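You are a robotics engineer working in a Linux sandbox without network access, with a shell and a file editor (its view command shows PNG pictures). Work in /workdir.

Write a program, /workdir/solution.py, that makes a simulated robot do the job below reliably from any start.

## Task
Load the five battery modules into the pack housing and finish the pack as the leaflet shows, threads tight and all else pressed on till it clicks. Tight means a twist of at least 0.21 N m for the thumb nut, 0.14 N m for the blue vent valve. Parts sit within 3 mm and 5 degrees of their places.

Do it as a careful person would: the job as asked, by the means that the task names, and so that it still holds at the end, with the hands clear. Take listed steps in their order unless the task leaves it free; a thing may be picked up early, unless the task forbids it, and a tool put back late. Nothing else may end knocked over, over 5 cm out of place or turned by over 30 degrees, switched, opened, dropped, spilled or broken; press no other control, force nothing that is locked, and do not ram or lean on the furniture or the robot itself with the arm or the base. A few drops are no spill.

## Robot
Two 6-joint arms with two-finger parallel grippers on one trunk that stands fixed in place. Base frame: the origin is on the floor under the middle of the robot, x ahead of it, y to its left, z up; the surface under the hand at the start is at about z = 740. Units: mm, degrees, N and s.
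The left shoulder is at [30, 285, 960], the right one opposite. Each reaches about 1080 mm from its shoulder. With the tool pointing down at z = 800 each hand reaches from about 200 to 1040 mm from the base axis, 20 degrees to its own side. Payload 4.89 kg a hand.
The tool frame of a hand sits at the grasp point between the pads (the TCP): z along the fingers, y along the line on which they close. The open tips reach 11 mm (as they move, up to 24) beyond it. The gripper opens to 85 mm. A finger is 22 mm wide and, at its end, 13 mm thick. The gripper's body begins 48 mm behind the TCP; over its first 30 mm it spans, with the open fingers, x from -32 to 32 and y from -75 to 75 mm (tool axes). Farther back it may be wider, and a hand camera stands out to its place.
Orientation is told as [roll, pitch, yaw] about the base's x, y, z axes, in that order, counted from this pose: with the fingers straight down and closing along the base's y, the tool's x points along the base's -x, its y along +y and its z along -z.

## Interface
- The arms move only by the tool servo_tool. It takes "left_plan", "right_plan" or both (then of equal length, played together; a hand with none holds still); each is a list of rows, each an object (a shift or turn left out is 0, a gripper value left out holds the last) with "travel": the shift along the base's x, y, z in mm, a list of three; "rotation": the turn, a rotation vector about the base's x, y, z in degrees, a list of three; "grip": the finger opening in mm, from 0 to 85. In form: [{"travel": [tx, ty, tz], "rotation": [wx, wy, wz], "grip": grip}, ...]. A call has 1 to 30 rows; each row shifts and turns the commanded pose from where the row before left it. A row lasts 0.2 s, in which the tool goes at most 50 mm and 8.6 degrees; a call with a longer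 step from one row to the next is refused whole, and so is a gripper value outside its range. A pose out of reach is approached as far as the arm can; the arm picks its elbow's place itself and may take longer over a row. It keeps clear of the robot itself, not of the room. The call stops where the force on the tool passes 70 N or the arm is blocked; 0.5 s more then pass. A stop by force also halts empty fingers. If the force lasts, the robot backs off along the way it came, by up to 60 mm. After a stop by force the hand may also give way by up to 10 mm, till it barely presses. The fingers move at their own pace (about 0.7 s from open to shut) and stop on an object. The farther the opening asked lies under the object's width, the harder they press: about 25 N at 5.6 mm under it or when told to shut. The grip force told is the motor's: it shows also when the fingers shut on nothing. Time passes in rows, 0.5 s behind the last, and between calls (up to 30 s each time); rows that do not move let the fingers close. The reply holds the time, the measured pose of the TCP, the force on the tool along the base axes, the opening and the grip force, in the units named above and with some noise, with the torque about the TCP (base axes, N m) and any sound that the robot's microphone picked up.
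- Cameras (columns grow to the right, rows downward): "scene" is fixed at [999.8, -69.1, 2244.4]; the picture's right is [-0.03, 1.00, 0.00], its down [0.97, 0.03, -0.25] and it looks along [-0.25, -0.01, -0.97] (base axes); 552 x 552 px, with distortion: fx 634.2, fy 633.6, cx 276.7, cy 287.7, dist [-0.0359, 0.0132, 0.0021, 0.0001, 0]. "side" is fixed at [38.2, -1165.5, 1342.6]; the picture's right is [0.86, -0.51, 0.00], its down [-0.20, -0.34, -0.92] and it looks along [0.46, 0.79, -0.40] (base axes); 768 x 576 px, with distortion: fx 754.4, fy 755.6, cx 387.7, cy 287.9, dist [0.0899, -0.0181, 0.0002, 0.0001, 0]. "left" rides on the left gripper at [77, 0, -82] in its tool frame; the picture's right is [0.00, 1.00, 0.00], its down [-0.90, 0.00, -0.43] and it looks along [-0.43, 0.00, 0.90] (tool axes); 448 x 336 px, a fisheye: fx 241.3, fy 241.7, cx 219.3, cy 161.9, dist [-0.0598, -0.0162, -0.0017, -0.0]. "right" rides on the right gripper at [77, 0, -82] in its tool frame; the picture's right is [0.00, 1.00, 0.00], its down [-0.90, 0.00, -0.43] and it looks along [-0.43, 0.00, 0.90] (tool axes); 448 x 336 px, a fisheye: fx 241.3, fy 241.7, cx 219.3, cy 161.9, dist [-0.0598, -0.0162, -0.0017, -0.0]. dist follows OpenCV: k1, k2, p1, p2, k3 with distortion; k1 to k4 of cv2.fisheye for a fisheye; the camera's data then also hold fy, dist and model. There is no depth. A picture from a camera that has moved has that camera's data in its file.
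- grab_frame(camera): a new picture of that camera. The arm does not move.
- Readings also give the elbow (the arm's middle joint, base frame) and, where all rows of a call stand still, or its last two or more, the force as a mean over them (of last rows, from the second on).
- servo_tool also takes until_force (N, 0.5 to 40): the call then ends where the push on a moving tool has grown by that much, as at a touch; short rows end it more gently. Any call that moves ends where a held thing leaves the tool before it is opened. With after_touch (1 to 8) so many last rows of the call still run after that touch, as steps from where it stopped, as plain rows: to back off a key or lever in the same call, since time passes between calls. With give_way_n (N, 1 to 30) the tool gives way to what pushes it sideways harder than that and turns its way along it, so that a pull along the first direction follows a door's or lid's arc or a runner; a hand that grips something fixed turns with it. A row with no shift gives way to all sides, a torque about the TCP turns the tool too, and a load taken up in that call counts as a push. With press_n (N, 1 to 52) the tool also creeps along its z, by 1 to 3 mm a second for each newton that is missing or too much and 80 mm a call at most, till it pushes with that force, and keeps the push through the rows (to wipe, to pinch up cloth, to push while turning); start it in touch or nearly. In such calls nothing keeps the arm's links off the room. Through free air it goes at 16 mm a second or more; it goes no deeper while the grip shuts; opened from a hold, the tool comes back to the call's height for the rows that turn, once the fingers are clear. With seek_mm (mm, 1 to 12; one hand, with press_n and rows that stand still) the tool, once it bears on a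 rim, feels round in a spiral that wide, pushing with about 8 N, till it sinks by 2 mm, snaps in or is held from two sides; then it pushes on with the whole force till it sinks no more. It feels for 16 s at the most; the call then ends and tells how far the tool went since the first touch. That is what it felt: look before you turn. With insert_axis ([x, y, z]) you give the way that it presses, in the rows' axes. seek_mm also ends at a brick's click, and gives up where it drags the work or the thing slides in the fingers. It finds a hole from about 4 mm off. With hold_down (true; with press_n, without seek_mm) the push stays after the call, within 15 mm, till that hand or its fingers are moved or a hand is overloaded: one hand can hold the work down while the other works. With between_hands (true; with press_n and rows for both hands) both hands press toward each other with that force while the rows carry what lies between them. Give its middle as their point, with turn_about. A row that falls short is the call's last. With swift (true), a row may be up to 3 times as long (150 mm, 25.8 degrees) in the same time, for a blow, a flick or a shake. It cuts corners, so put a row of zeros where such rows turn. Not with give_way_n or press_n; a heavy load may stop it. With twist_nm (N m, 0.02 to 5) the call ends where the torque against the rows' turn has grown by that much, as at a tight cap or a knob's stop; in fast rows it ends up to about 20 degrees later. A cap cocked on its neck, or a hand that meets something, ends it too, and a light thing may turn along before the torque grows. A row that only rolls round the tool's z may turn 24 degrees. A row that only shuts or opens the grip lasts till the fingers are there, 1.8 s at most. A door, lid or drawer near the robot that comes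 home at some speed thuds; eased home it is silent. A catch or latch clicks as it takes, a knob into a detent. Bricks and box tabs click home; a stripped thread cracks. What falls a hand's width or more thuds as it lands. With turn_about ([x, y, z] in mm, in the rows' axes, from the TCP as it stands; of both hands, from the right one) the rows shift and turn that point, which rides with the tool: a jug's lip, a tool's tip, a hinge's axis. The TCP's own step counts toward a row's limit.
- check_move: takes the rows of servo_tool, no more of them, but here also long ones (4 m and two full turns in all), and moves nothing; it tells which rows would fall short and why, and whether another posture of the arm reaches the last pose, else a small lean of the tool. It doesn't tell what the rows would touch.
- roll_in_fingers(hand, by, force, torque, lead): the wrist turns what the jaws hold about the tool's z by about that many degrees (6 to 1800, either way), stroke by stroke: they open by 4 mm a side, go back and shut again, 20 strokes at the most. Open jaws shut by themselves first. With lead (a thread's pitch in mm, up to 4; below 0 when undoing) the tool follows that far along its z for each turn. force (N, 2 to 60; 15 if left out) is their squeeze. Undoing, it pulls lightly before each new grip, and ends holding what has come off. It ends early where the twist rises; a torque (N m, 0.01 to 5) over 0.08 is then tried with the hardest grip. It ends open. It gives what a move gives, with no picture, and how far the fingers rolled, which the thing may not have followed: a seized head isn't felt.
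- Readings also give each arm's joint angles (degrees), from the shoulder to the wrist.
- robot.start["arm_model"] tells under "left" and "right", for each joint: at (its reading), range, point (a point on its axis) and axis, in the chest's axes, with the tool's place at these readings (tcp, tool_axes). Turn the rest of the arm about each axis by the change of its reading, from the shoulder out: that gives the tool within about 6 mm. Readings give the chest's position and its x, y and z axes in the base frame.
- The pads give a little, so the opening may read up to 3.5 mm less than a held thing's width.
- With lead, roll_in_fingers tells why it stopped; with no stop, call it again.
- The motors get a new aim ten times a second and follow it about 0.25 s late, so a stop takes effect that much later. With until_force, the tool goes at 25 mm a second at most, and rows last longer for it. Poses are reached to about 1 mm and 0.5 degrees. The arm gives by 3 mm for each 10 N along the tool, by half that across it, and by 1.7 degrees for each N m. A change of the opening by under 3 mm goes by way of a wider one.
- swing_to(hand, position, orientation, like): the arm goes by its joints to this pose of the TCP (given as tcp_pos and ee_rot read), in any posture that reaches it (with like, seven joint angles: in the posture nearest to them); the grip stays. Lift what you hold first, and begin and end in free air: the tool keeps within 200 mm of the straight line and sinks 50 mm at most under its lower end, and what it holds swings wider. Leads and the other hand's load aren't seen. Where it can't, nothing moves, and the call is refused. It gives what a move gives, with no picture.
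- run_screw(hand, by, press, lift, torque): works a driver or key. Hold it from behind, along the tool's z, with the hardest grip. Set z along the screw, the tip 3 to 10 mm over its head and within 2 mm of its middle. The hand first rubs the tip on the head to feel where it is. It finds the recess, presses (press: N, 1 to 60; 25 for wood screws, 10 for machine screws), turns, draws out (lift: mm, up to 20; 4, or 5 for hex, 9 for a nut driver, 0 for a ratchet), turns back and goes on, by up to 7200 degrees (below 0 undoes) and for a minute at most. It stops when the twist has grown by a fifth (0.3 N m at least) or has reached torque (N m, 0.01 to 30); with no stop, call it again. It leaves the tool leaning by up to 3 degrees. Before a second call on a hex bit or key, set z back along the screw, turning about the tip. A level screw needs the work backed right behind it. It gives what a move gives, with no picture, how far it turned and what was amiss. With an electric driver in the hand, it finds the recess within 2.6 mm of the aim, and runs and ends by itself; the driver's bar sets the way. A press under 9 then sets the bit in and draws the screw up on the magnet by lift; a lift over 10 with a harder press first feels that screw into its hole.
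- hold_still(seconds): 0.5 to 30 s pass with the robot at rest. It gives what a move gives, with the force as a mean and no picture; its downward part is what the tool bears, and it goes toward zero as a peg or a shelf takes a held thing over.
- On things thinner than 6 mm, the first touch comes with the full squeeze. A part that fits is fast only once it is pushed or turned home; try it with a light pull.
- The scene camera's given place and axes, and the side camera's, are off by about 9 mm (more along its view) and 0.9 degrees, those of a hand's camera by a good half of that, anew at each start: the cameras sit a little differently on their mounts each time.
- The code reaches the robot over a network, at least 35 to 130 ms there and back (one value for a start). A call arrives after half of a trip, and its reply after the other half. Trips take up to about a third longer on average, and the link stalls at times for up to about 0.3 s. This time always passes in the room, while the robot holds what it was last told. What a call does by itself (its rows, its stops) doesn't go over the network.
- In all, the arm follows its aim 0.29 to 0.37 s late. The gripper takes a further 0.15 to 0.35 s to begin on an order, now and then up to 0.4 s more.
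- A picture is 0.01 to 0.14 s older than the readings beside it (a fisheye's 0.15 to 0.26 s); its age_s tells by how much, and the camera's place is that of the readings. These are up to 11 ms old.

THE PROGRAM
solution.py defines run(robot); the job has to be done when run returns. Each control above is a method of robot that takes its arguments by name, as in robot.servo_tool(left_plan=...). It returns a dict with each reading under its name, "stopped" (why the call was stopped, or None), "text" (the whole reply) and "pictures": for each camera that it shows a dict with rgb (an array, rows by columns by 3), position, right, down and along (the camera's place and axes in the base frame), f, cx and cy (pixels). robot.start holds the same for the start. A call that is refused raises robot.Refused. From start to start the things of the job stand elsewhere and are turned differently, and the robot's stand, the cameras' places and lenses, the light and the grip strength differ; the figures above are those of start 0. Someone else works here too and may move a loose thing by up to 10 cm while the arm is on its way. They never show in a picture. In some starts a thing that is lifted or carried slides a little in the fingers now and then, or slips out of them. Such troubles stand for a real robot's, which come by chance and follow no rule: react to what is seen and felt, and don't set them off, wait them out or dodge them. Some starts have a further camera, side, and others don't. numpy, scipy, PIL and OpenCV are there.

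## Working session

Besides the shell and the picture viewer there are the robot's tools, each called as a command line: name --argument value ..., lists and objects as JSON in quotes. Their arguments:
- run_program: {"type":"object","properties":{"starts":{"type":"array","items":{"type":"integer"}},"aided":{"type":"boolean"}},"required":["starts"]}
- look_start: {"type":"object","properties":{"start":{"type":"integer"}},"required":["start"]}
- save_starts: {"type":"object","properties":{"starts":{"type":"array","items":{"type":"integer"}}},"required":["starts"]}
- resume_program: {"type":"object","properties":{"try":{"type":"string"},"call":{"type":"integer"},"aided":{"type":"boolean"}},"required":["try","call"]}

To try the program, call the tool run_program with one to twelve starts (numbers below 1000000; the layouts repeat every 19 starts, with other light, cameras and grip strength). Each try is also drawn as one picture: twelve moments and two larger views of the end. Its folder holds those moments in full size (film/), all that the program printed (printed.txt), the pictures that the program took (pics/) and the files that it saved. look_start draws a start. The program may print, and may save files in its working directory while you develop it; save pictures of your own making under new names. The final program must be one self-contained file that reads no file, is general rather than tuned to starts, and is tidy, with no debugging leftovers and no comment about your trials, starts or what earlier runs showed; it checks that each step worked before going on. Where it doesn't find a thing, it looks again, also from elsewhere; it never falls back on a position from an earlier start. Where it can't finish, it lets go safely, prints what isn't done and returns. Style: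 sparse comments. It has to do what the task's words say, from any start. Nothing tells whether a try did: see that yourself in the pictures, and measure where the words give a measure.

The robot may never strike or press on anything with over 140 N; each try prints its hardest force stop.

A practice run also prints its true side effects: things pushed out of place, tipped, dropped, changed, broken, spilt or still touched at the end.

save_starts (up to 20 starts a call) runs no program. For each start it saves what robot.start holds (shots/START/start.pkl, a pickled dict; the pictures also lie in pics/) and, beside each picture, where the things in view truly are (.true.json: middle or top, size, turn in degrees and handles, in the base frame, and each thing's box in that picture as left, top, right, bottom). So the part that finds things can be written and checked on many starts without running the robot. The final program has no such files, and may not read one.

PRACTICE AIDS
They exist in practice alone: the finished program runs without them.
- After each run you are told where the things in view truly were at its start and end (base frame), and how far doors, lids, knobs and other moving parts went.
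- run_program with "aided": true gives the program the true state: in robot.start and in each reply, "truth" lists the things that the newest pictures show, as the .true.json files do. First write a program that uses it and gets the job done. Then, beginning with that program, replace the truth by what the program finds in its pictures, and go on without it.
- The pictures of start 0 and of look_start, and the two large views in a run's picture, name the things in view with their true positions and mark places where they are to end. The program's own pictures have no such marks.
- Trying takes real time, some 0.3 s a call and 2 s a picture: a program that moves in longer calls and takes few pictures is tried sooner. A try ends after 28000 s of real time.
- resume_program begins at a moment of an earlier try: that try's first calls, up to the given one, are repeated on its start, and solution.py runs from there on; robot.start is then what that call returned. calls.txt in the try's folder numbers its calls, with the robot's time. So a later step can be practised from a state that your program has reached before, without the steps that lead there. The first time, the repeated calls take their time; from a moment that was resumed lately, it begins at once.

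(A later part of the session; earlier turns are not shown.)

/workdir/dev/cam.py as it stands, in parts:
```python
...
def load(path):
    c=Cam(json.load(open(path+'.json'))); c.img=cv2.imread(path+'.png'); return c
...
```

```bash
cd /workdir; cat dev/cal1.py dev/dims.py dev/dims2.py; cat runs/007_start0/printed.txt | head -120
```

```text
from geo import *
import sys
mode=sys.argv[1]
views=[]
for h in ('left','right'):
    for k in range(12):
        c=loadp(f'../runs/003_start0/cal_{h}_{k}.pkl'); c.h=h; views.append(c)
par=dict(hx=586,hy=-21,hyaw=-0.5,zf=756,zt=772,pitch=72,a=39,b=57,w=24,L=216,far=126,bw=27.5,bl=61,dx=0,dy=0,dz=0,dyaw=0)
for h in 'lr':
    for i in range(6): par[f'{h}{i}']=0
par['r0']=-6; par['r1']=5
par['l0']=0;par['l1']=0
RED=np.array([1,-.5,-.5]); LUM=np.ones(3)/3; BR=np.array([-1,0,1.])
def model(p):
    E=[]; G=[]
    def add(g,e): E.append(e); G.extend([g]*len(e))
    for i in range(5):
        y=(i-2)*p['pitch']
        for s in (-1,1):
            red=(s<0)==(i%2==0)
            add('a',seg([s*p['a'],y-22,p['zf']],[s*p['a'],y+22,p['zf']],10,[s,0,0],RED if red else -LUM))
            add('b',seg([s*p['b'],y-20,p['zf']],[s*p['b'],y+20,p['zf']],6,[s,0,0],-RED if red else LUM))
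            if red:
              for t in (-1,1): add('w',seg([s*42,y+t*p['w'],p['zf']],[s*54,y+t*p['w'],p['zf']],4,[0,t,0],-RED))
            add('bw',seg([-50,y+s*p['bw'],p['zt']],[50,y+s*p['bw'],p['zt']],12,[0,s,0],LUM))
    for s in (-1,1): add('L',seg([-55,s*p['L'],p['zt']],[115,s*p['L'],p['zt']],25,[0,s,0],-LUM))
    add('far',seg([p['far'],-205,p['zt']],[p['far'],205,p['zt']],50,[1,0,0],-LUM))
    return np.vstack(E),np.array(G)
def pose(p,c):
    r=c.h=='right'
    return rot(0,0,p['hyaw']+r*p['dyaw']),np.array([p['hx']+r*p['dx'],p['hy']+r*p['dy'],r*p['dz']])
def cam(p,c): return corrected(c,np.array([p[f'{c.h[0]}{i}'] for i in range(6)],float),mode)
def solve(keys,spans,groups=None):
  for span in spans:
    E,G=model(par); obs=[]
    boxes=[([-61,(i-2.5)*72-9.5,750],[61,(i-2.5)*72+9.5,par['zt']-.3]) for i in range(6)]+[([60,-216,750],[120,216,par['zt']-.3]),([-75,-216,750],[-60,216,par['zt']-.3])]
    for c in views:
        k=cam(par,c); R,t=pose(par,c); P=E[:,:3]@R.T+t; o=R.T@(k.p-t)
        m=free(k,k.proj(P))&(((P-k.p)@k.R[:,2])>30)&~(hidden(o,E[:,:3],boxes)&(E[:,2]<par['zt']-1))
        m&=~((G=='bw')&(((o-E[:,:3])*E[:,6:9]).sum(1)<30))
        if groups: m&=np.isin(G,groups)
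        idx=np.where(m)[0]
        uv,n,off,ok=measure(k,P[idx],E[idx,3:6]@R.T,E[idx,6:9]@R.T,E[idx,9:],span)
        obs.append((c,idx[ok],(uv+n*off[:,None])[ok],n[ok]))
    def res(p):
        E,_=model(p); out=[]
        for c,idx,q,n in obs:
            R,t=pose(p,c); out.append(((cam(p,c).proj(E[idx,:3]@R.T+t)-q)*n).sum(1))
        return np.concatenate(out)
    r=res(par); J=np.array([(res({**par,k:par[k]+1e-3})-r)/1e-3 for k in keys]).T
    d=np.zeros(len(keys))
    for it in range(15):
        e=r+J@d; w=1/(1+(e/(span*.15))**2)
        d=-np.linalg.solve(J.T@(J*w[:,None])+1e-3*np.eye(len(keys)),J.T@(w*r))
    for k,x in zip(keys,d): par[k]+=x
    e=r+J@d
    print(span,len(e),'mad',np.median(abs(e)).round(3))
  g=np.concatenate([G[o[1]] for o in obs]); v=np.concatenate([[i]*len(o[1]) for i,o in enumerate(obs)])
  print({k:(int((g==k).sum()),float(np.median(abs(e[g==k])).round(2))) for k in set(g)})
  print([float(np.median(abs(e[v==i])).round(2)) for i in range(len(obs))])
  print({k:round(float(x),2) for k,x in par.items()})
cams=[f'{h}{i}' for h in 'lr' for i in range(6)]
solve(['hx','hy','hyaw','zf','a']+cams,[14,10,7],['a','L','far'])
solve(['hx','hy','hyaw','zf','a','zt','L','far']+cams,[6,4],['a','L','far'])
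solve(list(par),[4,3,2,2])
pickle.dump(par,open(f'par_{mode}.pkl','wb'))
from geo import *
def box(x0,x1,y0,y1): return np.array([[x0,y0],[x1,y0],[x1,y1],[x0,y1]],float)
def disc(r,x=0,y=0,n=32):
    a=np.arange(n)*2*np.pi/n; return np.c_[x+r*np.cos(a),y+r*np.sin(a)]
def stadium(l,r):
    a=np.linspace(-np.pi/2,np.pi/2,15); h=np.c_[l+r*np.cos(a),r*np.sin(a)]; return np.vstack([h,-h])
def sil(pr,o,crease=False):
    v,z0,z1=pr[:3]; w=np.roll(v,-1,0); d=w-v; L=np.linalg.norm(d,axis=1); t=d/L[:,None]; n=np.c_[t[:,1],-t[:,0]]
    fr=((o[:2]-v)*n).sum(1)>0; rows=[]
    for i in range(len(v)):
        m=max(1,int(L[i]/3)); s=(np.arange(m)+.5)/m
        if m>2: s=s[1:-1]
        for z,sg,f in ((z1,1,o[2]>z1),(z0,-1,o[2]<z0)):
            if fr[i]!=f or (crease and sg>0):
                for a in s: rows.append([*(v[i]+a*d[i]),z,*t[i],0,*n[i],sg*(fr[i]!=f)])
        if fr[i]!=fr[i-1]:
            m=max(1,int((z1-z0)/2.3))
            for a in ((np.arange(m)+.5)/m)[1:-1]: rows.append([*v[i],z0+a*(z1-z0),0,0,1,*(n[i]+n[i-1]),0])
    return np.array(rows)
def hits(pr,o,P):
    v,z0,z1=pr[:3]; d=np.roll(v,-1,0)-v; N=np.vstack([np.c_[d[:,1],-d[:,0],np.zeros(len(v))],[0,0,1],[0,0,-1]])
    c=np.r_[(N[:-2,:2]*v).sum(1),z1,-z0]; den=(P-o)@N.T; t=(c-N@o)/np.where(den==0,1e-9,den)
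    a=np.where(den<0,t,-np.inf).max(1); b=np.where(den>=0,t,np.inf).min(1)
    return np.where((a<b)&(b>0),a,np.inf)
CH=dict(o=[.7,0,-.7],r=[1,-.5,-.5],y=[.4,.4,-.8],k=[-.3,-.3,-.4],g=[0,.3,-1],b=[-1,-.6,.6],w=[1,0,0],m=[.8,0,-.8],d=[-.33,-.33,-.33],l=[.33,.33,.33])
def fit(name,views,build,par,keys,spans=(8,5,3,2,2),r=70,show=True,crease=False):
    def E_of(p,c):
        R=rot(0,0,p.get('yaw',0)); t=np.array([p['x'],p['y'],p.get('z',740)]); o=R.T@(c.p-t); prs=build(p); out=[]
        for j,pr in enumerate(prs):
            if pr[3] is None: continue
            e=sil(pr,o,pr[3].isupper()); m=np.ones(len(e),bool)
            for k,q in enumerate(prs):
                if k!=j:
                    h=hits(q,o,e[:,:3]+.5*e[:,6:9]); m&=~((h<1)|((h<np.inf)&(q[3]==pr[3])&pr[3].islower()))
            if pr[3].isupper(): m&=abs(e[:,2]-pr[2])<1e-6
            out.append(np.c_[e[:,:3]@R.T+t,e[:,3:6]@R.T,e[:,6:9]@R.T,np.tile(-np.array(CH[pr[3].lower()]),(len(e),1)),m])
        return np.vstack(out)
    for si,span in enumerate(spans):
        ks=[k for k in keys if k in('x','y','yaw')] if si==0 else keys
        Js=[];rs=[];dr=[]
        for c in views:
            E=E_of(par,c); m=(E[:,12]>0)&free(c,c.proj(E[:,:3]))
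            if not m.any(): dr.append(None); continue
            uv,n,off,ok=measure(c,E[m,:3],E[m,3:6],E[m,6:9],E[m,9:12],span); J=[]
            for k in ks:
                for h in (1e-4,-1e-4):
                    F=E_of({**par,k:par[k]+h},c)
                    if len(F)==len(E): break
                J.append(((c.proj(F[m,:3])-uv)*n).sum(1)/h)
            Js.append(np.array(J).T[ok]); rs.append(-off[ok]); dr.append((uv,uv+n*off[:,None],ok))
        J=np.vstack(Js); rr=np.concatenate(rs); d=np.zeros(len(ks))
        for it in range(15):
            e=rr+J@d; w=1/(1+(e/(span*.2))**2); d=-np.linalg.solve(J.T@(J*w[:,None])+.3*np.eye(len(ks)),J.T@(w*rr))
        for k,x in zip(ks,d): par[k]+=x
    print(name,len(e),'mad',np.median(abs(e)).round(2),{k:round(float(x),2) for k,x in par.items()})
    ims=[]
    for c,dd in list(zip(views,dr))[:4]:
        im,M=crop(c,[par['x'],par['y'],par.get('z',740)+15],r,150/r); im=cv2.resize(im,(300,300))
        if dd:
            for a,b,k in zip(*dd):
                cv2.circle(im,tuple((M@[*a,1]*16).astype(int)),16,(0,255,0) if k else (255,0,255),-1,16,4)
        ims.append(im)
    return ims
def near(P,runs=((3,'cal_*'),(4,'*')),dmax=260):
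    import glob,os
    out=[]
    for r,pat in runs:
        for f in sorted(glob.glob(f'/workdir/runs/{r:03d}_*/{pat}.pkl')):
            n=os.path.basename(f)[:-4]
            if n=='scene': continue
            c=V(r,n); P=np.array(P,float); d=np.linalg.norm(c.p-P)
            if d<dmax and (P-c.p)@c.R[:,2]>0.7*d and free(c,c.proj(P)[None])[0]: out.append((d,c))
    return [c for d,c in sorted(out,key=lambda a:a[0])]
if __name__=='__main__':
    I=[]
    def go(name,P,build,par,keys=None,**k):
        par=dict(x=P[0],y=P[1],**par); vs=near(P,dmax=k.pop('dmax',230)); I.extend(fit(name+f'({len(vs)})',vs,build,par,keys or [q for q in par if q!='z'],**k)[:2])
    go('module',[681,-380,770],lambda p:[(box(p['e'],p['l'],-p['w'],p['w']),0,p['h'],'r'),(box(-p['l'],-p['e'],-p['w'],p['w']),0,p['h'],'k'),(box(-p['e'],p['e'],-p['w'],p['w']),0,p['h'],None),(disc(10,p['t']),0,p['h']+1,None),(disc(10,-p['t']),0,p['h']+1,None),(disc(p['tr'],-p['t']),p['h']+1,p['th'],'o')],dict(yaw=95,l=60,w=26,h=42,e=46,t=46,tr=4,th=53),r=100)
    go('link',[774,-323,755],lambda p:[(stadium(p['l'],p['r']),15,p['h'],'o'),(disc(p['r2'],p['l']),0,15,'o'),(disc(p['r2'],-p['l']),0,15,'o'),(box(-36,36,-7,7),6,15,None)],dict(yaw=90,l=36,r=11,r2=10.5,h=20),r=85)
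    go('plug',[860,-158,760],lambda p:[(box(-p['l'],p['l'],-p['w'],p['w']),p['z1'],p['z2'],'o'),(box(-p['hl'],p['hl'],-p['hw'],p['hw']),p['z2'],p['h'],'o'),(box(-p['bl'],p['bl'],-p['bw'],p['bw']),0,p['z1'],'k')],dict(yaw=20,l=25,w=16,z1=14,z2=19,h=39,hl=21,hw=6,bl=19,bw=11),r=60)
    go('ctl',[945,362,755],lambda p:[(box(-p['l'],p['l'],-p['w'],p['w']),0,p['h'],'g'),(box(p['c0'],p['c1'],-p['cw'],p['cw']),p['h'],p['ch'],'W'),(box(p['l0'],p['l1'],-p['lw'],p['lw']),p['h'],p['h']+.1,'W')],dict(yaw=82,l=38,w=17,h=26,c0=-32,c1=-16,cw=11,ch=32,l0=-12,l1=33,lw=12),r=75,spans=(14,10,8,5,3,2,2))
    go('valve',[695,-504,755],lambda p:[(disc(p['r']),0,p['h1'],'b'),(disc(p['r2']),p['h1'],p['h'],'b')],dict(r=14,r2=12.5,h1=18,h=21),r=40,spans=(14,8,5,3,2,2))
    go('nut',[864,-280,750],lambda p:[(disc(p['r']),p['z1'],p['h'],'y'),(disc(p['hr']),p['h'],p['h']+.1,'D')],dict(r=15,z1=5,h=19,hr=4.5),r=40)
    go('red',[797,241,750],lambda p:[(disc(p['r']),0,p['h'],'r')],dict(r=11.5,h=22),r=40)
    go('yel',[813,50,750],lambda p:[(disc(p['r']),0,p['h'],'y')],dict(r=12,h=23),r=40)
    go('blk',[608,-286,750],lambda p:[(disc(p['r']),0,p['h'],'k')],dict(r=12,h=23),r=40)
    go('sock',[679,5,785],lambda p:[(box(-p['w'],p['w'],-p['l'],p['l']),0,p['h'],'o')],dict(z=778,l=23.5,w=15,h=12),r=55)
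    go('frame',[679,105,780],lambda p:[(box(-p['w'],p['w'],-p['l'],p['l']),0,p['h'],'k')],dict(z=778,l=40,w=21,h=6),r=85)
    cv2.imwrite('../pics/a.png',tile(I,6))
from dims import *
I=[]
def go(name,P,build,par,keys=None,**k):
    par=dict(x=P[0],y=P[1],**par); vs=near(P,dmax=k.pop('dmax',230)); 
    if k.pop('obl',0): vs=[c for c in vs if np.hypot(*(c.p[:2]-P[:2]))>0.35*(c.p[2]-P[2])]
    I.extend(fit(name+f'({len(vs)})',vs,build,par,keys or [q for q in par if q!='z'],**k)[:3])
for y in (-228,168):
    go('stud',[585,y,805],lambda p:[(disc(p['R']),0,p['h1'],'d'),(disc(p['r']),p['h1'],p['h'],None)],dict(z=778,R=9,h1=24,r=4,h=58),['x','y','R'],r=60,obl=1)
    go('studtop',[585,y,825],lambda p:[(disc(9),0,24,None),(disc(p['r']),p['h']-.1,p['h'],'L')],dict(z=778,r=3.5,h=57),r=70,obl=1,spans=(5,4,3,2,2))
    go('bosstop',[585,y,805],lambda p:[(disc(p['R']),p['h']-.1,p['h'],'L'),(disc(4),p['h'],58,None)],dict(z=778,R=8.5,h=24),r=60,obl=1,spans=(5,4,3,2,2))
for y in (-215,-157):
    go('port',[684,y,790],lambda p:[(disc(p['r']),p['h']-.1,p['h'],'L')],dict(z=778,r=6.5,h=21),r=50,obl=1)
go('vent',[684,-80,790],lambda p:[(disc(p['r']),p['h']-.1,p['h'],'L')],dict(z=778,r=4.5,h=24),r=50,obl=1)
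go('ventb',[684,-80,790],lambda p:[(disc(p['R']),p['h']-.1,p['h'],'L'),(disc(5),p['h'],24,None)],dict(z=778,R=10,h=12),r=50,obl=1)
par=dict(x=757,y=-3,yaw=91,l=210,w=12,z0=12,h=22,hx=198,hr=5.2)
vs=near([757,-190,760],dmax=250)+near([757,190,760],dmax=250)
fit('bar',vs,lambda p:[(box(-p['l'],p['l'],-p['w'],p['w']),p['z0'],p['h'],'k'),(disc(p['hr'],p['hx']),p['h'],p['h']+.1,'D'),(disc(p['hr'],-p['hx']),p['h'],p['h']+.1,'D')],par,list(par),spans=(4,3,2,2))
cv2.imwrite('../pics/a.png',tile(I,6))
mod4 at 607.9 323.4 788.5 R 0.0 0.1 108.9 F 0.7 0.1 -0.3 M -0.02 0.0 -0.02 g 66.6 0.0 it 2
  grasp 608.6 323.4 788.6 R -0.1 -0.4 109.4 F -0.7 -0.1 1.4 M -0.06 -0.01 0.06 g 51.6 24.6  
  lifted 607.4 321.4 889.6 R 0.1 0.0 109.4 F 0.1 -0.1 -5.4 M -0.01 0.0 -0.01 g 51.6 24.4  
  above 585.2 114.4 829.5 R 0.1 -0.1 0.0 F 0.2 0.2 -5.5 M -0.02 0.02 -0.02 g 51.6 24.7 it 2
  down 586.2 113.4 811.5 R 0.3 -0.2 0.1 F -0.8 0.2 -2.2 M 0.11 0.04 -0.03 g 51.6 24.4 stopped in row 9 (left hand): touch {'stopped in row 9 (left hand)'}
  push 586.2 113.6 811.0 R 0.8 -0.2 0.1 F 0.5 0.0 1.4 M 0.25 -0.14 0.01 g 51.6 25.1  
  push 586.2 113.5 810.8 R 0.8 -0.3 0.1 F -0.2 3.6 8.3 M 0.28 -0.24 0.1 g 51.6 24.8  
  push 586.2 113.4 810.7 R 0.9 -0.4 0.0 F -0.4 5.0 16.1 M 0.37 -0.11 -0.02 g 51.6 24.4  
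  push 586.5 113.4 810.1 R 1.6 -0.4 0.1 F -7.4 6.0 24.5 M 0.85 -0.06 0.06 g 51.6 24.8  
  push 586.5 113.5 809.7 R 1.8 -0.4 0.2 F -7.9 5.6 28.1 M 0.95 -0.06 0.05 g 52.4 25.2  
  push 586.8 113.5 808.9 R 2.4 -0.6 0.3 F -9.1 4.6 33.8 M 1.37 -0.09 0.07 g 52.5 24.5  
  push 586.7 113.1 807.7 R 3.0 -0.8 0.4 F -10.8 2.9 37.0 M 1.73 -0.09 0.21 g 53.7 24.4  
  relax 586.6 113.5 809.4 R 2.1 -0.3 0.4 F -4.4 3.6 16.8 M 1.12 -0.07 0.23 g 52.4 24.5  
  open 586.2 113.3 809.4 R 2.4 -0.2 0.4 F 0.5 -0.1 0.0 M 0.03 0.0 0.0 g 57.0 0.1  
mod3 at 713.9 359.8 789.4 R -0.2 -0.2 106.8 F 0.2 0.0 0.2 M -0.02 0.0 -0.02 g 66.0 0.1 it 3
  grasp 713.6 359.9 789.4 R 0.2 -0.3 106.8 F -0.7 0.2 0.3 M -0.01 -0.06 0.1 g 52.0 24.5  
  lifted 716.4 358.2 889.0 R 0.0 0.3 106.8 F 0.3 0.1 -5.4 M 0.02 0.01 0.0 g 52.0 24.7  
  above 585.1 42.0 829.6 R 0.3 0.2 0.2 F -0.5 -0.2 -4.9 M 0.01 -0.01 0.0 g 52.0 24.1 it 2
  down 584.5 41.5 811.2 R 0.2 0.0 0.1 F -1.2 0.8 -1.9 M -0.04 -0.14 -0.04 g 52.0 24.2 stopped in row 9 (left hand): touch 
  push 584.5 41.5 811.2 R 0.2 0.0 0.1 F 0.0 -0.1 4.5 M 0.01 0.19 -0.06 g 52.0 24.5  
  push 584.5 41.5 811.1 R 0.2 -0.1 0.1 F 1.4 1.4 10.0 M 0.04 0.08 0.04 g 52.0 24.7  
  push 584.9 41.5 810.3 R 0.2 -0.1 0.1 F -3.4 1.8 16.2 M 0.07 0.07 0.04 g 52.0 24.8  
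  push 585.2 41.5 808.5 R 0.2 -0.2 0.1 F -3.2 2.7 16.5 M 0.05 0.05 -0.01 g 52.0 24.8  
  push 585.3 41.5 806.1 R 0.1 -0.3 0.1 F -1.7 0.4 17.1 M -0.01 0.01 -0.01 g 52.0 24.8  
  push 585.5 41.4 802.6 R 0.1 -0.3 0.0 F -1.6 -0.1 16.5 M 0.06 0.06 -0.01 g 52.0 25.1  
  push 585.8 41.3 799.5 R 0.2 -0.3 0.0 F -0.6 2.5 15.6 M 0.07 0.03 -0.08 g 52.0 24.9  
  push 586.0 41.5 798.3 R 0.1 -0.3 0.0 F -2.7 4.4 20.0 M 0.01 0.08 -0.08 g 52.0 24.6  
  relax 586.0 41.5 798.3 R 0.1 -0.2 0.0 F 0.1 1.4 8.8 M -0.02 0.21 -0.03 g 52.0 24.7  
  open 585.8 41.5 798.4 R 0.0 -0.2 0.0 F -0.7 -0.2 0.2 M -0.01 -0.01 0.01 g 57.6 0.1  
mod2 at 941.4 261.2 788.8 R 0.0 -0.1 0.0 F 0.8 -0.1 -0.8 M 0.01 0.02 -0.03 g 65.7 0.2 it 2
  grasp 941.4 261.2 788.9 R 0.0 -0.1 0.0 F 0.1 0.8 0.6 M 0.01 -0.09 -0.04 g 52.1 24.5  
  lifted 941.0 260.6 888.8 R 0.0 0.0 0.0 F -0.1 0.9 -5.1 M -0.03 -0.05 -0.01 g 52.1 24.4  
  above 585.1 -30.0 829.4 R 0.0 -0.1 179.9 F -0.3 0.1 -5.0 M 0.0 0.02 -0.01 g 52.1 25.1 it 2
  down 584.7 -30.4 810.8 R 0.0 -0.1 179.9 F 0.7 0.3 -3.2 M -0.01 0.08 0.01 g 52.1 24.8 stopped in row 9 (left hand): touch 
  push 584.7 -30.4 810.8 R 0.0 -0.1 179.9 F -0.2 0.9 1.0 M -0.04 -0.23 0.04 g 52.1 25.3  
  push 584.7 -30.4 810.8 R 0.0 -0.1 179.9 F -2.2 1.4 9.3 M 0.05 0.16 -0.03 g 52.1 24.5  
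  push 584.8 -30.4 810.7 R 0.0 0.0 179.9 F -3.5 2.3 16.0 M 0.06 0.09 -0.01 g 52.1 24.5  
  push 585.2 -30.5 807.8 R -0.4 0.3 179.8 F -0.6 1.4 16.4 M 0.02 0.06 0.01 g 52.1 24.8  
  push 585.4 -30.3 805.5 R -0.4 0.3 179.8 F -0.3 1.4 16.6 M 0.0 0.01 0.03 g 52.1 24.6  
  push 585.3 -30.5 799.0 R -0.5 0.4 179.9 F -1.0 0.8 10.7 M 0.1 -0.06 -0.03 g 52.1 24.6  
  push 585.3 -30.4 798.8 R -0.2 0.3 179.9 F -0.7 -1.5 15.4 M 0.01 0.0 0.02 g 52.1 24.7  
  push 585.4 -30.4 798.5 R 0.0 0.2 179.9 F -1.4 1.1 21.2 M 0.0 0.13 -0.01 g 52.1 24.8  
  relax 585.4 -30.3 798.5 R 0.0 0.2 179.9 F 1.6 -1.8 5.2 M -0.1 -0.16 0.02 g 52.1 24.8  
  open 585.4 -30.3 798.5 R 0.0 0.1 179.9 F -0.5 -0.2 -1.0 M -0.03 -0.02 -0.02 g 57.5 0.2  
mod1 at 681.3 -379.8 789.5 R 0.1 0.1 95.0 F -0.2 0.0 -0.3 M -0.02 -0.01 0.04 g 66.4 0.1 it 2
  grasp 681.3 -379.8 789.6 R 0.1 0.1 95.0 F 1.2 1.4 -0.1 M -0.18 0.05 0.06 g 52.1 24.8  
  lifted 680.0 -379.6 888.9 R -0.1 0.1 95.0 F 0.8 -0.3 -4.4 M -0.01 0.0 0.01 g 52.1 24.4  
  above 585.8 -102.4 829.2 R 0.0 0.1 -0.1 F 0.6 -0.2 -4.2 M -0.03 0.01 0.01 g 52.1 24.1 it 7
  down 584.9 -102.3 820.4 R 0.0 0.1 -0.1 F -0.3 -0.2 -4.9 M 0.01 -0.01 0.01 g 52.1 24.2 stopped in row 6 (right hand): touch {'stopped in row 6 (right hand)'}
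  push 586.0 -102.6 819.5 R 0.0 -0.3 -0.1 F -0.3 0.9 -1.2 M 0.0 -0.21 -0.03 g 52.1 24.3  
  push 586.0 -102.6 819.4 R 0.0 -0.2 -0.1 F -2.1 -1.0 5.8 M -0.04 -0.11 0.02 g 52.1 25.0  
  push 586.1 -102.5 819.4 R 0.0 -0.1 -0.1 F -3.9 -1.9 13.9 M -0.04 0.03 0.04 g 52.1 24.4  
  push 586.1 -102.3 817.7 R 0.0 -0.2 -0.1 F -2.3 -1.4 17.2 M -0.04 0.05 0.02 g 52.1 24.2  
  push 586.2 -102.2 814.5 R -0.1 -0.5 0.1 F -2.7 -1.2 17.0 M -0.04 0.07 -0.19 g 52.1 24.8  
  push 585.9 -102.1 807.5 R 0.1 -0.2 0.1 F -0.2 -1.5 7.5 M 0.01 -0.15 0.03 g 52.1 25.3  
  push 585.9 -102.1 807.5 R 0.1 -0.2 0.1 F -2.0 -0.9 13.8 M -0.03 -0.03 0.02 g 52.1 24.5  
  push 586.1 -102.1 806.1 R 0.0 -0.2 0.1 F -1.3 -2.2 16.9 M -0.08 0.03 -0.02 g 52.1 24.9  
  relax 586.0 -102.3 806.1 R 0.0 -0.2 0.2 F 0.3 2.0 6.7 M -0.05 0.07 0.06 g 52.1 24.6  
  open 585.7 -102.4 806.1 R 0.0 -0.2 0.2 F 0.9 0.1 -0.6 M 0.03 -0.02 0.0 g 57.6 0.1  
mod0 at 529.6 -403.2 789.4 R 0.1 0.1 93.1 F 0.2 -0.4 0.0 M 0.01 0.03 -0.05 g 66.7 0.0 it 2
  grasp 529.4 -403.2 788.5 R 0.1 0.1 93.1 F 0.2 -0.4 0.4 M -0.12 -0.03 -0.01 g 51.9 24.6  
  lifted 529.4 -404.0 891.8 R -0.3 0.1 93.1 F 0.1 -0.1 -4.2 M 0.01 0.0 -0.02 g 51.9 24.5  
  above 585.0 -174.4 829.9 R -0.3 -0.1 0.1 F 0.1 -0.4 -5.0 M 0.0 0.0 -0.02 g 51.9 24.2 it 4
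  down 585.1 -174.4 811.3 R -0.4 0.0 0.2 F -0.2 0.9 -3.2 M -0.07 -0.02 0.12 g 51.9 25.3 stopped in row 9 (right hand): touch {'stopped in row 9 (right hand)'}
  push 585.1 -174.4 811.2 R -0.4 0.0 0.2 F -1.1 0.5 3.4 M -0.08 0.06 0.04 g 51.9 24.6  
  push 585.1 -174.3 811.1 R -0.5 0.0 0.2 F -4.3 0.1 8.8 M -0.13 0.06 0.03 g 51.9 24.6  
  push 585.2 -174.2 810.8 R -0.8 -0.1 0.1 F -5.4 -1.1 15.1 M -0.33 0.17 0.02 g 51.9 25.1  
  push 585.3 -174.2 810.5 R -1.0 -0.3 0.1 F -6.5 -1.6 22.4 M -0.47 0.09 -0.06 g 51.9 24.6  
  push 585.4 -174.2 809.8 R -1.5 -0.5 0.0 F -6.2 -1.9 27.2 M -0.72 -0.01 -0.1 g 52.5 24.9  
  push 585.8 -174.2 809.1 R -2.2 -0.8 -0.2 F -9.7 -1.5 30.3 M -1.11 -0.08 -0.18 g 52.8 25.0  
  push 585.7 -173.8 807.5 R -3.0 -1.0 -0.2 F -7.0 -3.3 34.6 M -1.52 -0.11 -0.16 g 53.5 23.6  
  push 586.2 -173.7 806.9 R -3.5 -1.1 -0.3 F -8.2 -2.8 38.1 M -1.87 -0.1 -0.22 g 54.6 24.5  
  relax 585.7 -174.1 808.9 R -2.2 -0.6 -0.1 F -3.4 -3.1 18.0 M -1.12 -0.06 -0.15 g 52.8 24.0  
  open 585.5 -174.0 809.3 R -2.6 -0.6 -0.1 F 0.3 0.0 0.1 M 0.03 0.0 -0.02 g 57.3 0.0  
servo_tool 758.9 -2.0 784.8 R 0.0 -0.4 0.7 F -2.0 1.2 9.7 M -0.04 0.1 -0.06 g 36.3 1.0 stops so far: 1, the hardest at 75 N | stopped in row 2 (right hand): the force on the tool passed its limit at 75 N (the readings are from after the stop) {'stopped in row 2 (right hand)', 'stops so far'}
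servo_tool 759.1 -2.3 785.9 R 0.0 -0.2 0.7 F -2.9 -1.5 11.1 M -0.03 0.12 -0.01 g 17.1 2.8 stops so far: 1, the hardest at 75 N 
  grasp 759.2 -2.3 785.9 R 0.0 -0.2 0.7 F -1.7 -0.4 10.7 M -0.04 0.1 0.0 g 17.1 2.6 stops so far: 1, the hardest at 75 N 
servo_tool 759.6 -2.4 799.3 R -0.1 0.1 0.6 F 1.8 -0.1 -2.1 M 0.05 0.12 0.03 g 16.4 0.1 stops so far: 1, the hardest at 75 N | stopped in row 3 (right hand): the held thing left the tool {'stopped in row 3 (right hand)'}
  lifted 758.7 -1.9 802.6 R 0.1 -0.3 0.7 F -0.2 0.6 0.4 M 0.0 -0.02 0.01 g 18.3 0.1 stops so far: 1, the hardest at 75 N 
servo_tool 584.0 -28.2 881.5 R -0.2 -0.1 0.2 F 0.3 -0.1 0.3 M 0.01 -0.01 -0.02 g 18.3 0.1 stops so far: 1, the hardest at 75 N 
servo_tool 585.3 -32.0 853.4 R 0.3 0.4 -0.3 F 0.0 -0.2 -0.1 M 0.01 -0.01 -0.02 g 18.3 0.1 stops so far: 1, the hardest at 75 N 
servo_tool 585.2 -30.0 853.1 R -0.2 -0.1 0.2 F 1.2 -0.2 0.3 M 0.01 0.03 -0.02 g 18.3 0.1 stops so far: 1, the hardest at 75 N 
  above 585.2 -30.0 853.1 R -0.2 -0.1 0.2 F 1.2 -0.2 0.3 M 0.01 0.03 -0.02 g 18.3 0.1 it 2
  down 585.4 -29.2 826.1 R -0.2 0.0 0.2 F 0.1 -0.4 2.0 M 0.01 0.04 0.0 g 18.3 0.2 stops so far: 1, the hardest at 75 N | stopped in row 12 (right hand): touch {'stopped in row 12 (right hand)'}
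  push 585.3 -29.1 826.1 R -0.1 -0.1 0.2 F -1.8 -1.5 6.4 M 0.04 0.1 -0.03 g 17.6 0.0 stops so far: 1, the hardest at 75 N 
  push 585.3 -29.0 826.0 R -0.1 -0.1 0.2 F -3.0 -1.6 12.9 M 0.0 0.11 0.01 g 17.8 0.1 stops so far: 1, the hardest at 75 N 
  push 585.3 -28.8 826.0 R -0.1 -0.1 0.2 F -4.7 -3.5 21.0 M -0.03 0.19 0.02 g 18.5 0.4 stops so far: 1, the hardest at 75 N 
  relax 585.3 -29.2 826.0 R 0.0 -0.1 0.2 F -1.1 0.7 6.9 M 0.05 0.08 0.04 g 17.7 0.2 stops so far: 1, the hardest at 75 N 
servo_tool 585.3 -29.2 826.1 R -0.2 0.0 0.2 F 0.0 0.0 -0.2 M 0.02 -0.01 0.02 g 28.7 0.1 stops so far: 1, the hardest at 75 N 
  open 585.3 -29.1 826.1 R -0.2 0.0 0.2 F -1.0 0.0 0.5 M 0.0 0.01 0.01 g 28.7 0.0 stops so far: 1, the hardest at 75 N 
servo_tool 585.1 -29.0 877.6 R -0.2 -0.1 0.2 F 0.1 -0.3 -0.1 M 0.04 0.02 0.01 g 28.7 0.1 stops so far: 1, the hardest at 75 N 
```

View /workdir/start0/pics/000_scene.png

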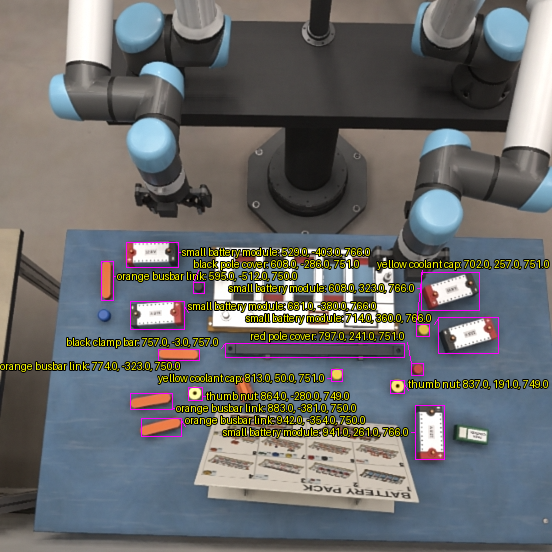

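View /workdir/start0/pics/000_side.png

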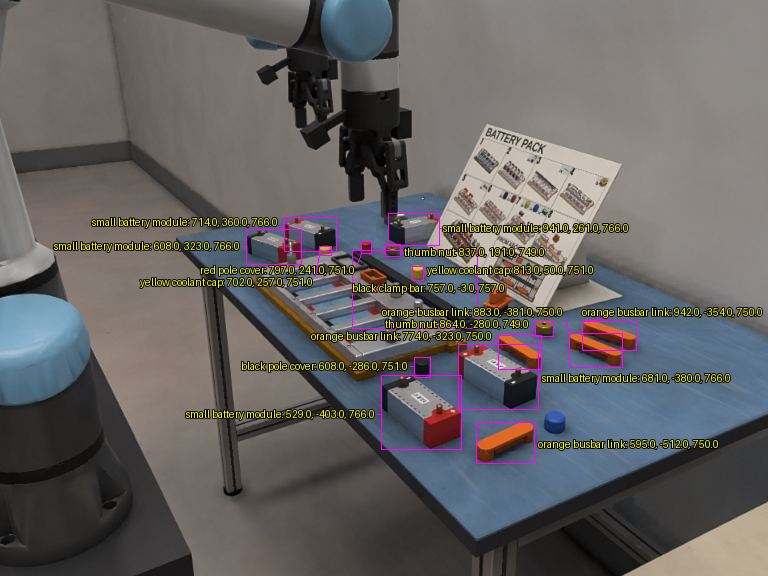

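```bash
cd /workdir; head -c 1500 runs/007_start0/calls.txt; echo; grep -rh "commanded" runs/*/printed.txt | head -5 | cut -c1-600; ls runs/002_start0 runs/007_start0 pics | head -100
```

```text
1 1.7 s servo_tool
2 3.6 s servo_tool
3 4.7 s servo_tool
4 8.3 s servo_tool
5 9.8 s servo_tool
6 10.9 s servo_tool
7 12.9 s servo_tool
8 14.2 s servo_tool
9 14.3 s grab_frame
10 15.8 s servo_tool
11 17.0 s servo_tool
12 20.7 s servo_tool
13 20.8 s grab_frame
14 22.1 s servo_tool
15 23.2 s servo_tool
16 23.2 s grab_frame
17 25.6 s servo_tool
18 26.9 s servo_tool
19 28.2 s servo_tool
20 29.4 s servo_tool
21 30.7 s servo_tool
22 32.0 s servo_tool
23 33.2 s servo_tool
24 34.5 s servo_tool
25 34.6 s grab_frame
26 35.9 s servo_tool
27 38.4 s servo_tool
28 39.5 s servo_tool
29 40.7 s servo_tool
30 40.8 s grab_frame
31 41.9 s servo_tool
32 45.4 s servo_tool
33 46.8 s servo_tool
34 47.9 s servo_tool
35 49.0 s servo_tool
36 50.9 s servo_tool
37 52.2 s servo_tool
38 52.3 s grab_frame
39 53.7 s servo_tool
40 55.0 s servo_tool
41 58.5 s servo_tool
42 58.5 s grab_frame
43 59.8 s servo_tool
44 60.9 s servo_tool
45 60.9 s grab_frame
46 63.4 s servo_tool
47 64.7 s servo_tool
48 66.0 s servo_tool
49 67.2 s servo_tool
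50 68.5 s servo_tool
51 69.8 s servo_tool
52 71.2 s servo_tool
53 72.4 s servo_tool
54 73.7 s servo_tool
55 73.7 s grab_frame
56 75.0 s servo_tool
57 77.5 s servo_tool
58 78.6 s servo_tool
59 80.1 s servo_tool
60 80.1 s grab_frame
61 81.2 s servo_tool
62 84.1 s servo_tool
63 85.5 s servo_tool
64 86.6 s servo_tool
65 88.7 s servo_tool
66 90.0 s servo_tool
67 90.0 s grab_frame
68 91.5 s servo_tool
69 92.8 s servo_tool
70 98.1 s servo_tool
71 98.1 s grab_frame
72 99.4 s servo_tool
73
 touch 40.4 [831.2, 418.5, 751.2] [0.3, 0.1, 0.4] F [-0.1, 0.1, 1.3] M [-0.09, -0.01, -0.03] g 85.1 0.3 stopped in row 18 (left hand): the force on the tool changed by as much as was asked; the commanded pose now lies on the row's line, as far along as the tool got
stopped in row 18 (left hand): the force on the tool changed by as much as was asked; the commanded pose now lies on the row's line, as far along as the tool got
 touch 49.6 [831.4, 418.7, 756.2] [0.2, 0.0, 0.3] F [-0.9, 0.4, 0.0] M [-0.02, -0.04, -0.04] g 70.4 0.4 stopped in row 5 (left hand): the force on the tool changed by as much as was asked; the commanded pose now lies on the row's line, as far along as the tool got
 touch 61.0 [831.3, 418.6, 760.8] [0.1, -0.1, 0.1] F [-0.7, 0.1, 0.4] M [-0.01, -0.01, 0.0] g 52.0 0.4 stopped in row 6 (left hand): the force on the tool changed by as much as was asked; the commanded pose now lies on the row's line, as far along as the tool got
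 touch 70.7 [830.3, 418.5, 762.9] [0.1, -0.1, 0.1] F [0.3, 0.0, 1.6] M [-0.01, -0.03, 0.0] g 35.9 0.0 stopped in row 7 (left hand): the force on the tool changed by as much as was asked; the commanded pose now lies on the row's line, as far along as the tool got
pics:
a.png
b.png
m0.png
m1.png

runs/002_start0:
calls.txt
film
film.png
h0.pkl
h1_0.pkl
h1_1.pkl
h1_2.pkl
h1_3.pkl
h2_0.pkl
h2_1.pkl
h2_2.pkl
h2_3.pkl
leaf0.pkl
leaf1.pkl
leaf2.pkl
leaf3.pkl
leaf4.pkl
leaf5.pkl
leaf6.pkl
leaf7.pkl
leaf8.pkl
leaf9.pkl
pics
printed.txt
scene.pkl
solution.py

runs/007_start0:
bar_b.pkl
bar_g.pkl
bar_s.pkl
bar_t.pkl
calls.txt
film
film.png
mod0_a.pkl
mod0_b.pkl
mod0_c.pkl
mod0_d.pkl
mod0_g.pkl
mod1_a.pkl
mod1_b.pkl
mod1_c.pkl
mod1_d.pkl
mod1_g.pkl
mod2_a.pkl
mod2_b.pkl
mod2_c.pkl
mod2_d.pkl
mod2_g.pkl
mod3_a.pkl
mod3_b.pkl
mod3_c.pkl
mod3_d.pkl
mod3_g.pkl
mod4_a.pkl
mod4_b.pkl
mod4_c.pkl
mod4_d.pkl
mod4_g.pkl
pics
printed.txt
solution.py
```

```bash
cd /workdir/dev; python -c "
import pickle;print({k:round(float(v),2) for k,v in pickle.load(open('par_tcp.pkl','rb')).items()})"
cat > base2.py <<'EOF'
import numpy as np, cv2, pickle, time
from scipy.spatial.transform import Rotation as Rot
def rot(r,p,y): return Rot.from_euler('xyz',[r,p,y],degrees=True).as_matrix()
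def tip(g): return np.interp(g,[0,12,24,36,52,70,85],[23.8,24.1,24.1,22.9,20.7,16.1,11])
STD=('t:','left_','right_','chest','left joints','right joints','stops so far')
class A:
    last=None
    def __init__(s,robot,h):
        s.r=robot; s.h=h; A.last=robot.start; s.sync(); s.var=0.05
    def get(s,k): return np.array(A.last[s.h+'_'+k],float)
    def pos(s): return s.get('tcp_pos')
    def ang(s):
        j=s.get('joint angles'); e=s.get('ee_rot'); g=(j[6]-j[0])*(1 if s.h=='left' else -1)
        e[2]+=360*round((g-e[2])/360); return e
    def F(s): return s.get('force')
    def sync(s): s.aim=np.r_[s.pos(),s.ang()]; s.var=1e3
    def trim(s):
        k=s.var/(s.var+1); s.aim+=k*(np.r_[s.pos(),s.ang()]-s.aim); s.var=s.var*(1-k)+.002
    def call(s,name,tag=None,**k):
        o=getattr(s.r,name)(**k)
        if 'left_tcp_pos' in o: A.last=o
        ex=[l.split('; the commanded pose now lies on')[0].replace('the force on the tool changed by as much as was asked','touch') for l in o['text'].split('\n') if not l.startswith(STD)]
        if tag or ex: s.st(tag or name,' | '.join(ex))
        if 'out of reach' in o['text']: raise RuntimeError('reach')
        return o
    def st(s,tag,*a):
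        f=lambda k:' '.join(str(x) for x in s.get(k))
        print(tag,f('tcp_pos'),'R',f('ee_rot'),'F',f('force'),'M',f('moment'),'g',s.get('grip_width'),s.get('grasp_force'),*a)
    def rows(s,r,tag=None,**k): return s.call('servo_tool',tag,**{s.h+'_plan':r},**k)
    def move(s,p,yaw=None,grip=None,step=45,tag=None,free=True,wait=1,**k):
        d=np.array(p,float)-s.aim[:3]; yaw=s.aim[5] if yaw is None else yaw; dy=yaw-s.aim[5]; R=[]
        if abs(s.aim[3:5]).max()>.02: R.append({'rotation':Rot.from_matrix(rot(0,0,s.aim[5])@rot(*s.aim[3:]).T).as_rotvec(degrees=True).tolist()})
        n=int(max(1,np.ceil(np.linalg.norm(d)/step),np.ceil(abs(dy)/(20 if np.linalg.norm(d)<1e-9 else 8.3))))
        row={'travel':(d/n).tolist(),'rotation':[0,0,dy/n]}
        if grip is not None: row['grip']=grip
        R+=[row]*n+[{}]*wait; s.aim=np.r_[p,0,0,yaw].astype(float)
        while R:
            o=s.rows(R[:30],tag if len(R)<=30 else None,**k); R=R[30:]
            if o['stopped']:
                if 'until_force' in k: s.aim[2]=s.pos()[2]
                else: s.sync()
                return o
        if free and not k: s.trim()
        return o
    def z(s,z,**k): return s.move([*s.aim[:2],z],**k)
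    def grip(s,g,tag=None): s.rows([{'grip':g}]); s.rows([{},{}],tag)
    def shot(s,name,cam=None):
        cam=cam or s.h; o=s.r.grab_frame(camera=cam); p=dict(o['pictures'][cam])
        for h in ('left','right'):
            for k in ('_tcp_pos','_ee_rot','_grip_width'): p[h+k]=A.last[h+k]
        pickle.dump(p,open(f'{name}.pkl','wb'))
    def pick(s,name,x,y,yaw,w,ztip,zc=880,sq=8,op=12):
        s.z(max(zc,s.aim[2])); s.move([x,y,zc],yaw,min(85,w+op))
        s.z(ztip+tip(w)+12,step=25); s.z(ztip+tip(w),step=3)
        s.grip(max(0,w-sq),name+' grasp'); s.g0=s.pos(); s.z(zc,step=20,tag='  lifted',wait=3)
    def push(s,n,step,fmax):
        for i in range(n):
            o=s.z(s.aim[2]-step,free=False,wait=2,tag='  push')
            if s.F()[2]>fmax or o['stopped']: break
    def release(s,w,zc=880):
        s.z(s.pos()[2],free=False); s.grip(w+5,'  open'); s.z(zc,step=25)
    def park(s): s.z(900); s.move([480,480 if s.h=='left' else -480,980],0,85)
H=np.array([585,-30,740.])
EOF
cat base2.py > ../solution.py; cat >> ../solution.py <<'EOF'
def run(robot):
    L=A(robot,'left'); R=A(robot,'right'); R.park()
    for a,i,x,y,yaw,ty,off,sq in ((L,4,608,323,109,0,18,12),(L,3,714,360,107,0,0,20),(L,2,941,261,0,-180,0,52),(R,1,681.05,-379.84,95,0,0,8),(R,0,529,-403,93,0,18,8)):
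        if i==1: L.park()
        u=np.array([np.cos(np.radians(yaw)),np.sin(np.radians(yaw))])
        a.pick(f'mod{i}',x+off*u[0],y+off*u[1],yaw,52,768,sq=sq)
        t=H+[off,(i-2)*72,0]
        a.move([*t[:2],880],ty); a.z(836,step=20); a.z(830,step=2,tag='  above')
        a.z(805,step=2.5,until_force=3,tag='  down')
        a.push(2,2,12); a.release(52,850); a.shot(f'mod{i}')
        if i in (3,2):
            a.grip(0); a.z(820,step=2.5,until_force=3,tag='  top'); a.push(8,3,45); a.z(880,free=False)
    R.pick('bar',756.6,-3,90.55,24,752,sq=8); R.shot('bar_g')
    R.move([585,-30,880],90); R.z(860,step=3,tag='above'); R.shot('bar_a')
EOF
```

```text
{'hx': 584.96, 'hy': -29.92, 'hyaw': 0.03, 'zf': 762.02, 'zt': 778.06, 'pitch': 72.04, 'a': 39.39, 'b': 57.53, 'w': 24.43, 'L': 213.54, 'far': 123.46, 'bw': 28.31, 'bl': 61.0, 'dx': 0.0, 'dy': -0.02, 'dz': 0.38, 'dyaw': -0.02, 'l0': -2.08, 'l1': 3.07, 'l2': 3.71, 'l3': 0.19, 'l4': -0.22, 'l5': 0.39, 'r0': 7.23, 'r1': -0.49, 'r2': -8.05, 'r3': -0.04, 'r4': -0.08, 'r5': -0.55}
```

run_program --starts '[0]'

```text
start 0: the program ran to its end; ended at 203 s after 127 calls; force stops 0; side effects: pk bar is still touched; picture: runs/009_start0/film.png
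truly, at the start (base frame, mm): small battery module middle [608.0, 323.0, 766.0], turned 19.0 degrees; small battery module middle [941.0, 261.0, 766.0], turned 90.0 degrees; small battery module middle [714.0, 360.0, 766.0], turned -163.0 degrees; small battery module middle [529.0, -403.0, 766.0], turned 3.0 degrees; small battery module middle [681.0, -380.0, 766.0], turned -175.0 degrees; black clamp bar middle [757.0, -3.0, 757.0], turned -89.0 degrees; thumb nut middle [837.0, 191.0, 749.0], turned 87.0 degrees; thumb nut middle [864.0, -280.0, 749.0], turned 38.0 degrees; orange busbar link middle [595.0, -512.0, 750.0], turned 4.0 degrees; orange busbar link middle [774.0, -323.0, 750.0], turned 90.0 degrees; orange busbar link middle [942.0, -354.0, 750.0], turned 105.0 degrees; orange busbar link middle [883.0, -381.0, 750.0], turned 101.0 degrees; red pole cover middle [797.0, 241.0, 751.0], turned 113.0 degrees; black pole cover middle [608.0, -286.0, 751.0], turned -19.0 degrees; yellow coolant cap middle [702.0, 257.0, 751.0], turned 168.0 degrees; yellow coolant cap middle [813.0, 50.0, 751.0], turned 19.0 degrees
truly, at the end (base frame, mm): small battery module middle [584.0, 114.0, 788.0], turned -90.0 degrees; small battery module middle [585.0, -30.0, 789.0], turned -90.0 degrees; small battery module middle [585.0, 42.0, 789.0], turned 90.0 degrees; small battery module middle [585.0, -174.0, 789.0], turned -90.0 degrees; small battery module middle [585.0, -102.0, 788.0], turned 90.0 degrees; black clamp bar middle [585.0, -30.0, 840.0], turned -90.0 degrees; thumb nut middle [837.0, 191.0, 749.0], turned 87.0 degrees; thumb nut middle [864.0, -280.0, 749.0], turned 38.0 degrees; orange busbar link middle [595.0, -512.0, 750.0], turned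 4.0 degrees; orange busbar link middle [774.0, -323.0, 750.0], turned 90.0 degrees; orange busbar link middle [942.0, -354.0, 750.0], turned 105.0 degrees; orange busbar link middle [883.0, -381.0, 750.0], turned 101.0 degrees; red pole cover middle [797.0, 241.0, 751.0], turned 113.0 degrees; black pole cover middle [608.0, -286.0, 751.0], turned -19.0 degrees; yellow coolant cap middle [702.0, 257.0, 751.0], turned 168.0 degrees; yellow coolant cap middle [813.0, 50.0, 751.0], turned 19.0 degrees
.0 g 52.0 24.9 
  push 585.8 -29.5 822.3 R 0.0 -0.2 180.0 F -0.8 -0.9 -4.8 M -0.01 -0.01 0.01 g 52.0 24.6 
  open 585.8 -29.5 822.3 R 0.0 -0.2 180.0 F 0.2 -0.1 -0.4 M 0.0 0.01 0.0 g 57.6 0.1 
  top 585.8 -30.0 825.8 R 0.0 -0.2 180.0 F 0.2 0.1 -0.3 M 0.0 0.0 0.02 g 0.0 20.7 stopped in row 13 (left hand): touch
  push 585.7 -29.4 825.8 R 0.1 -0.1 180.0 F -0.6 -1.9 5.3 M -0.03 -0.03 -0.01 g 0.0 15.4 
  push 585.7 -29.4 825.7 R 0.1 -0.1 180.0 F -2.3 -0.5 12.2 M 0.02 0.01 0.01 g 0.0 15.3 
  push 585.7 -29.4 825.7 R 0.1 0.0 180.0 F -3.6 -0.3 19.0 M -0.02 0.1 0.05 g 0.0 14.8 
  push 585.7 -29.4 825.7 R 0.1 0.0 180.0 F -6.0 1.0 25.5 M 0.05 0.12 -0.01 g 0.0 15.2 
  push 585.7 -29.4 825.7 R 0.1 0.0 180.0 F -6.9 2.4 31.8 M 0.07 0.18 -0.01 g 0.0 15.0 
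  push 585.7 -29.4 825.7 R 0.1 0.0 180.0 F -7.8 4.2 38.7 M 0.08 0.22 -0.02 g 0.0 15.1 
  push 585.6 -29.5 825.7 R 0.0 0.1 180.0 F -10.7 7.3 45.9 M 0.18 0.37 -0.01 g 0.0 14.8 
mod1 grasp 679.3 -378.4 789.5 R -0.2 -0.2 95.1 F -0.1 0.9 3.0 M -0.19 -0.05 0.14 g 52.2 24.5 
  lifted 679.4 -379.6 879.6 R -0.2 -0.2 95.1 F 0.2 0.1 -4.8 M 0.03 0.03 0.02 g 52.2 24.4 
  above 583.4 -102.1 830.5 R 0.0 -0.2 0.1 F 0.5 0.3 -4.6 M -0.01 -0.01 0.01 g 52.2 24.8 
  down 583.9 -102.3 826.8 R 0.0 -0.3 0.1 F 1.4 0.1 -4.4 M -0.03 -0.04 0.07 g 52.2 24.7 stopped in row 4 (right hand): touch
  push 583.8 -102.3 826.8 R 0.0 -0.2 0.1 F 2.7 -1.0 -1.6 M -0.03 0.05 0.02 g 52.2 25.4 
  push 585.3 -102.0 824.7 R 0.0 -0.1 0.1 F 3.1 -1.0 -0.8 M 0.0 0.09 0.01 g 52.2 24.5 
  open 583.9 -102.1 823.7 R 0.0 0.2 0.1 F 0.2 -0.1 0.6 M -0.02 0.01 0.03 g 57.8 0.1 
mod0 grasp 527.3 -384.6 788.5 R 0.0 0.1 93.1 F 2.3 0.9 1.1 M -0.11 -0.1 0.08 g 52.0 20.1 
  lifted 528.2 -384.7 878.9 R 0.1 -0.1 93.1 F 1.0 -0.3 -4.6 M 0.09 0.02 -0.01 g 52.0 20.0 
  above 601.5 -174.1 829.6 R 0.0 -0.1 0.0 F -0.2 0.0 -4.5 M -0.05 -0.09 -0.01 g 52.0 20.3 
  down 602.9 -174.3 810.7 R 0.0 -0.1 0.0 F -0.1 1.2 -5.3 M 0.02 -0.08 0.0 g 52.0 20.0 stopped in row 10 (right hand): touch
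  push 602.9 -173.6 810.6 R 0.0 -0.1 0.1 F 0.4 0.6 -0.2 M -0.04 0.17 0.02 g 52.0 19.9 
  push 602.9 -173.6 810.6 R 0.0 0.0 0.1 F -0.5 0.2 3.6 M 0.04 -0.08 0.01 g 52.0 20.3 
  open 602.9 -173.6 810.9 R 0.0 -0.1 0.0 F -0.2 0.5 -0.4 M 0.0 -0.01 0.01 g 56.7 0.1 
bar grasp 756.7 -3.4 776.5 R 0.0 0.2 90.4 F 0.0 -0.5 2.6 M 0.18 0.02 -0.04 g 23.8 24.5 
  lifted 756.5 -3.6 880.2 R 0.0 0.2 90.4 F 0.1 -0.6 -2.8 M 0.01 -0.04 -0.04 g 23.8 24.9 
above 585.0 -30.5 859.2 R 0.1 -0.1 89.8 F -0.6 0.8 -2.2 M 0.0 -0.02 -0.01 g 23.8 24.5
```

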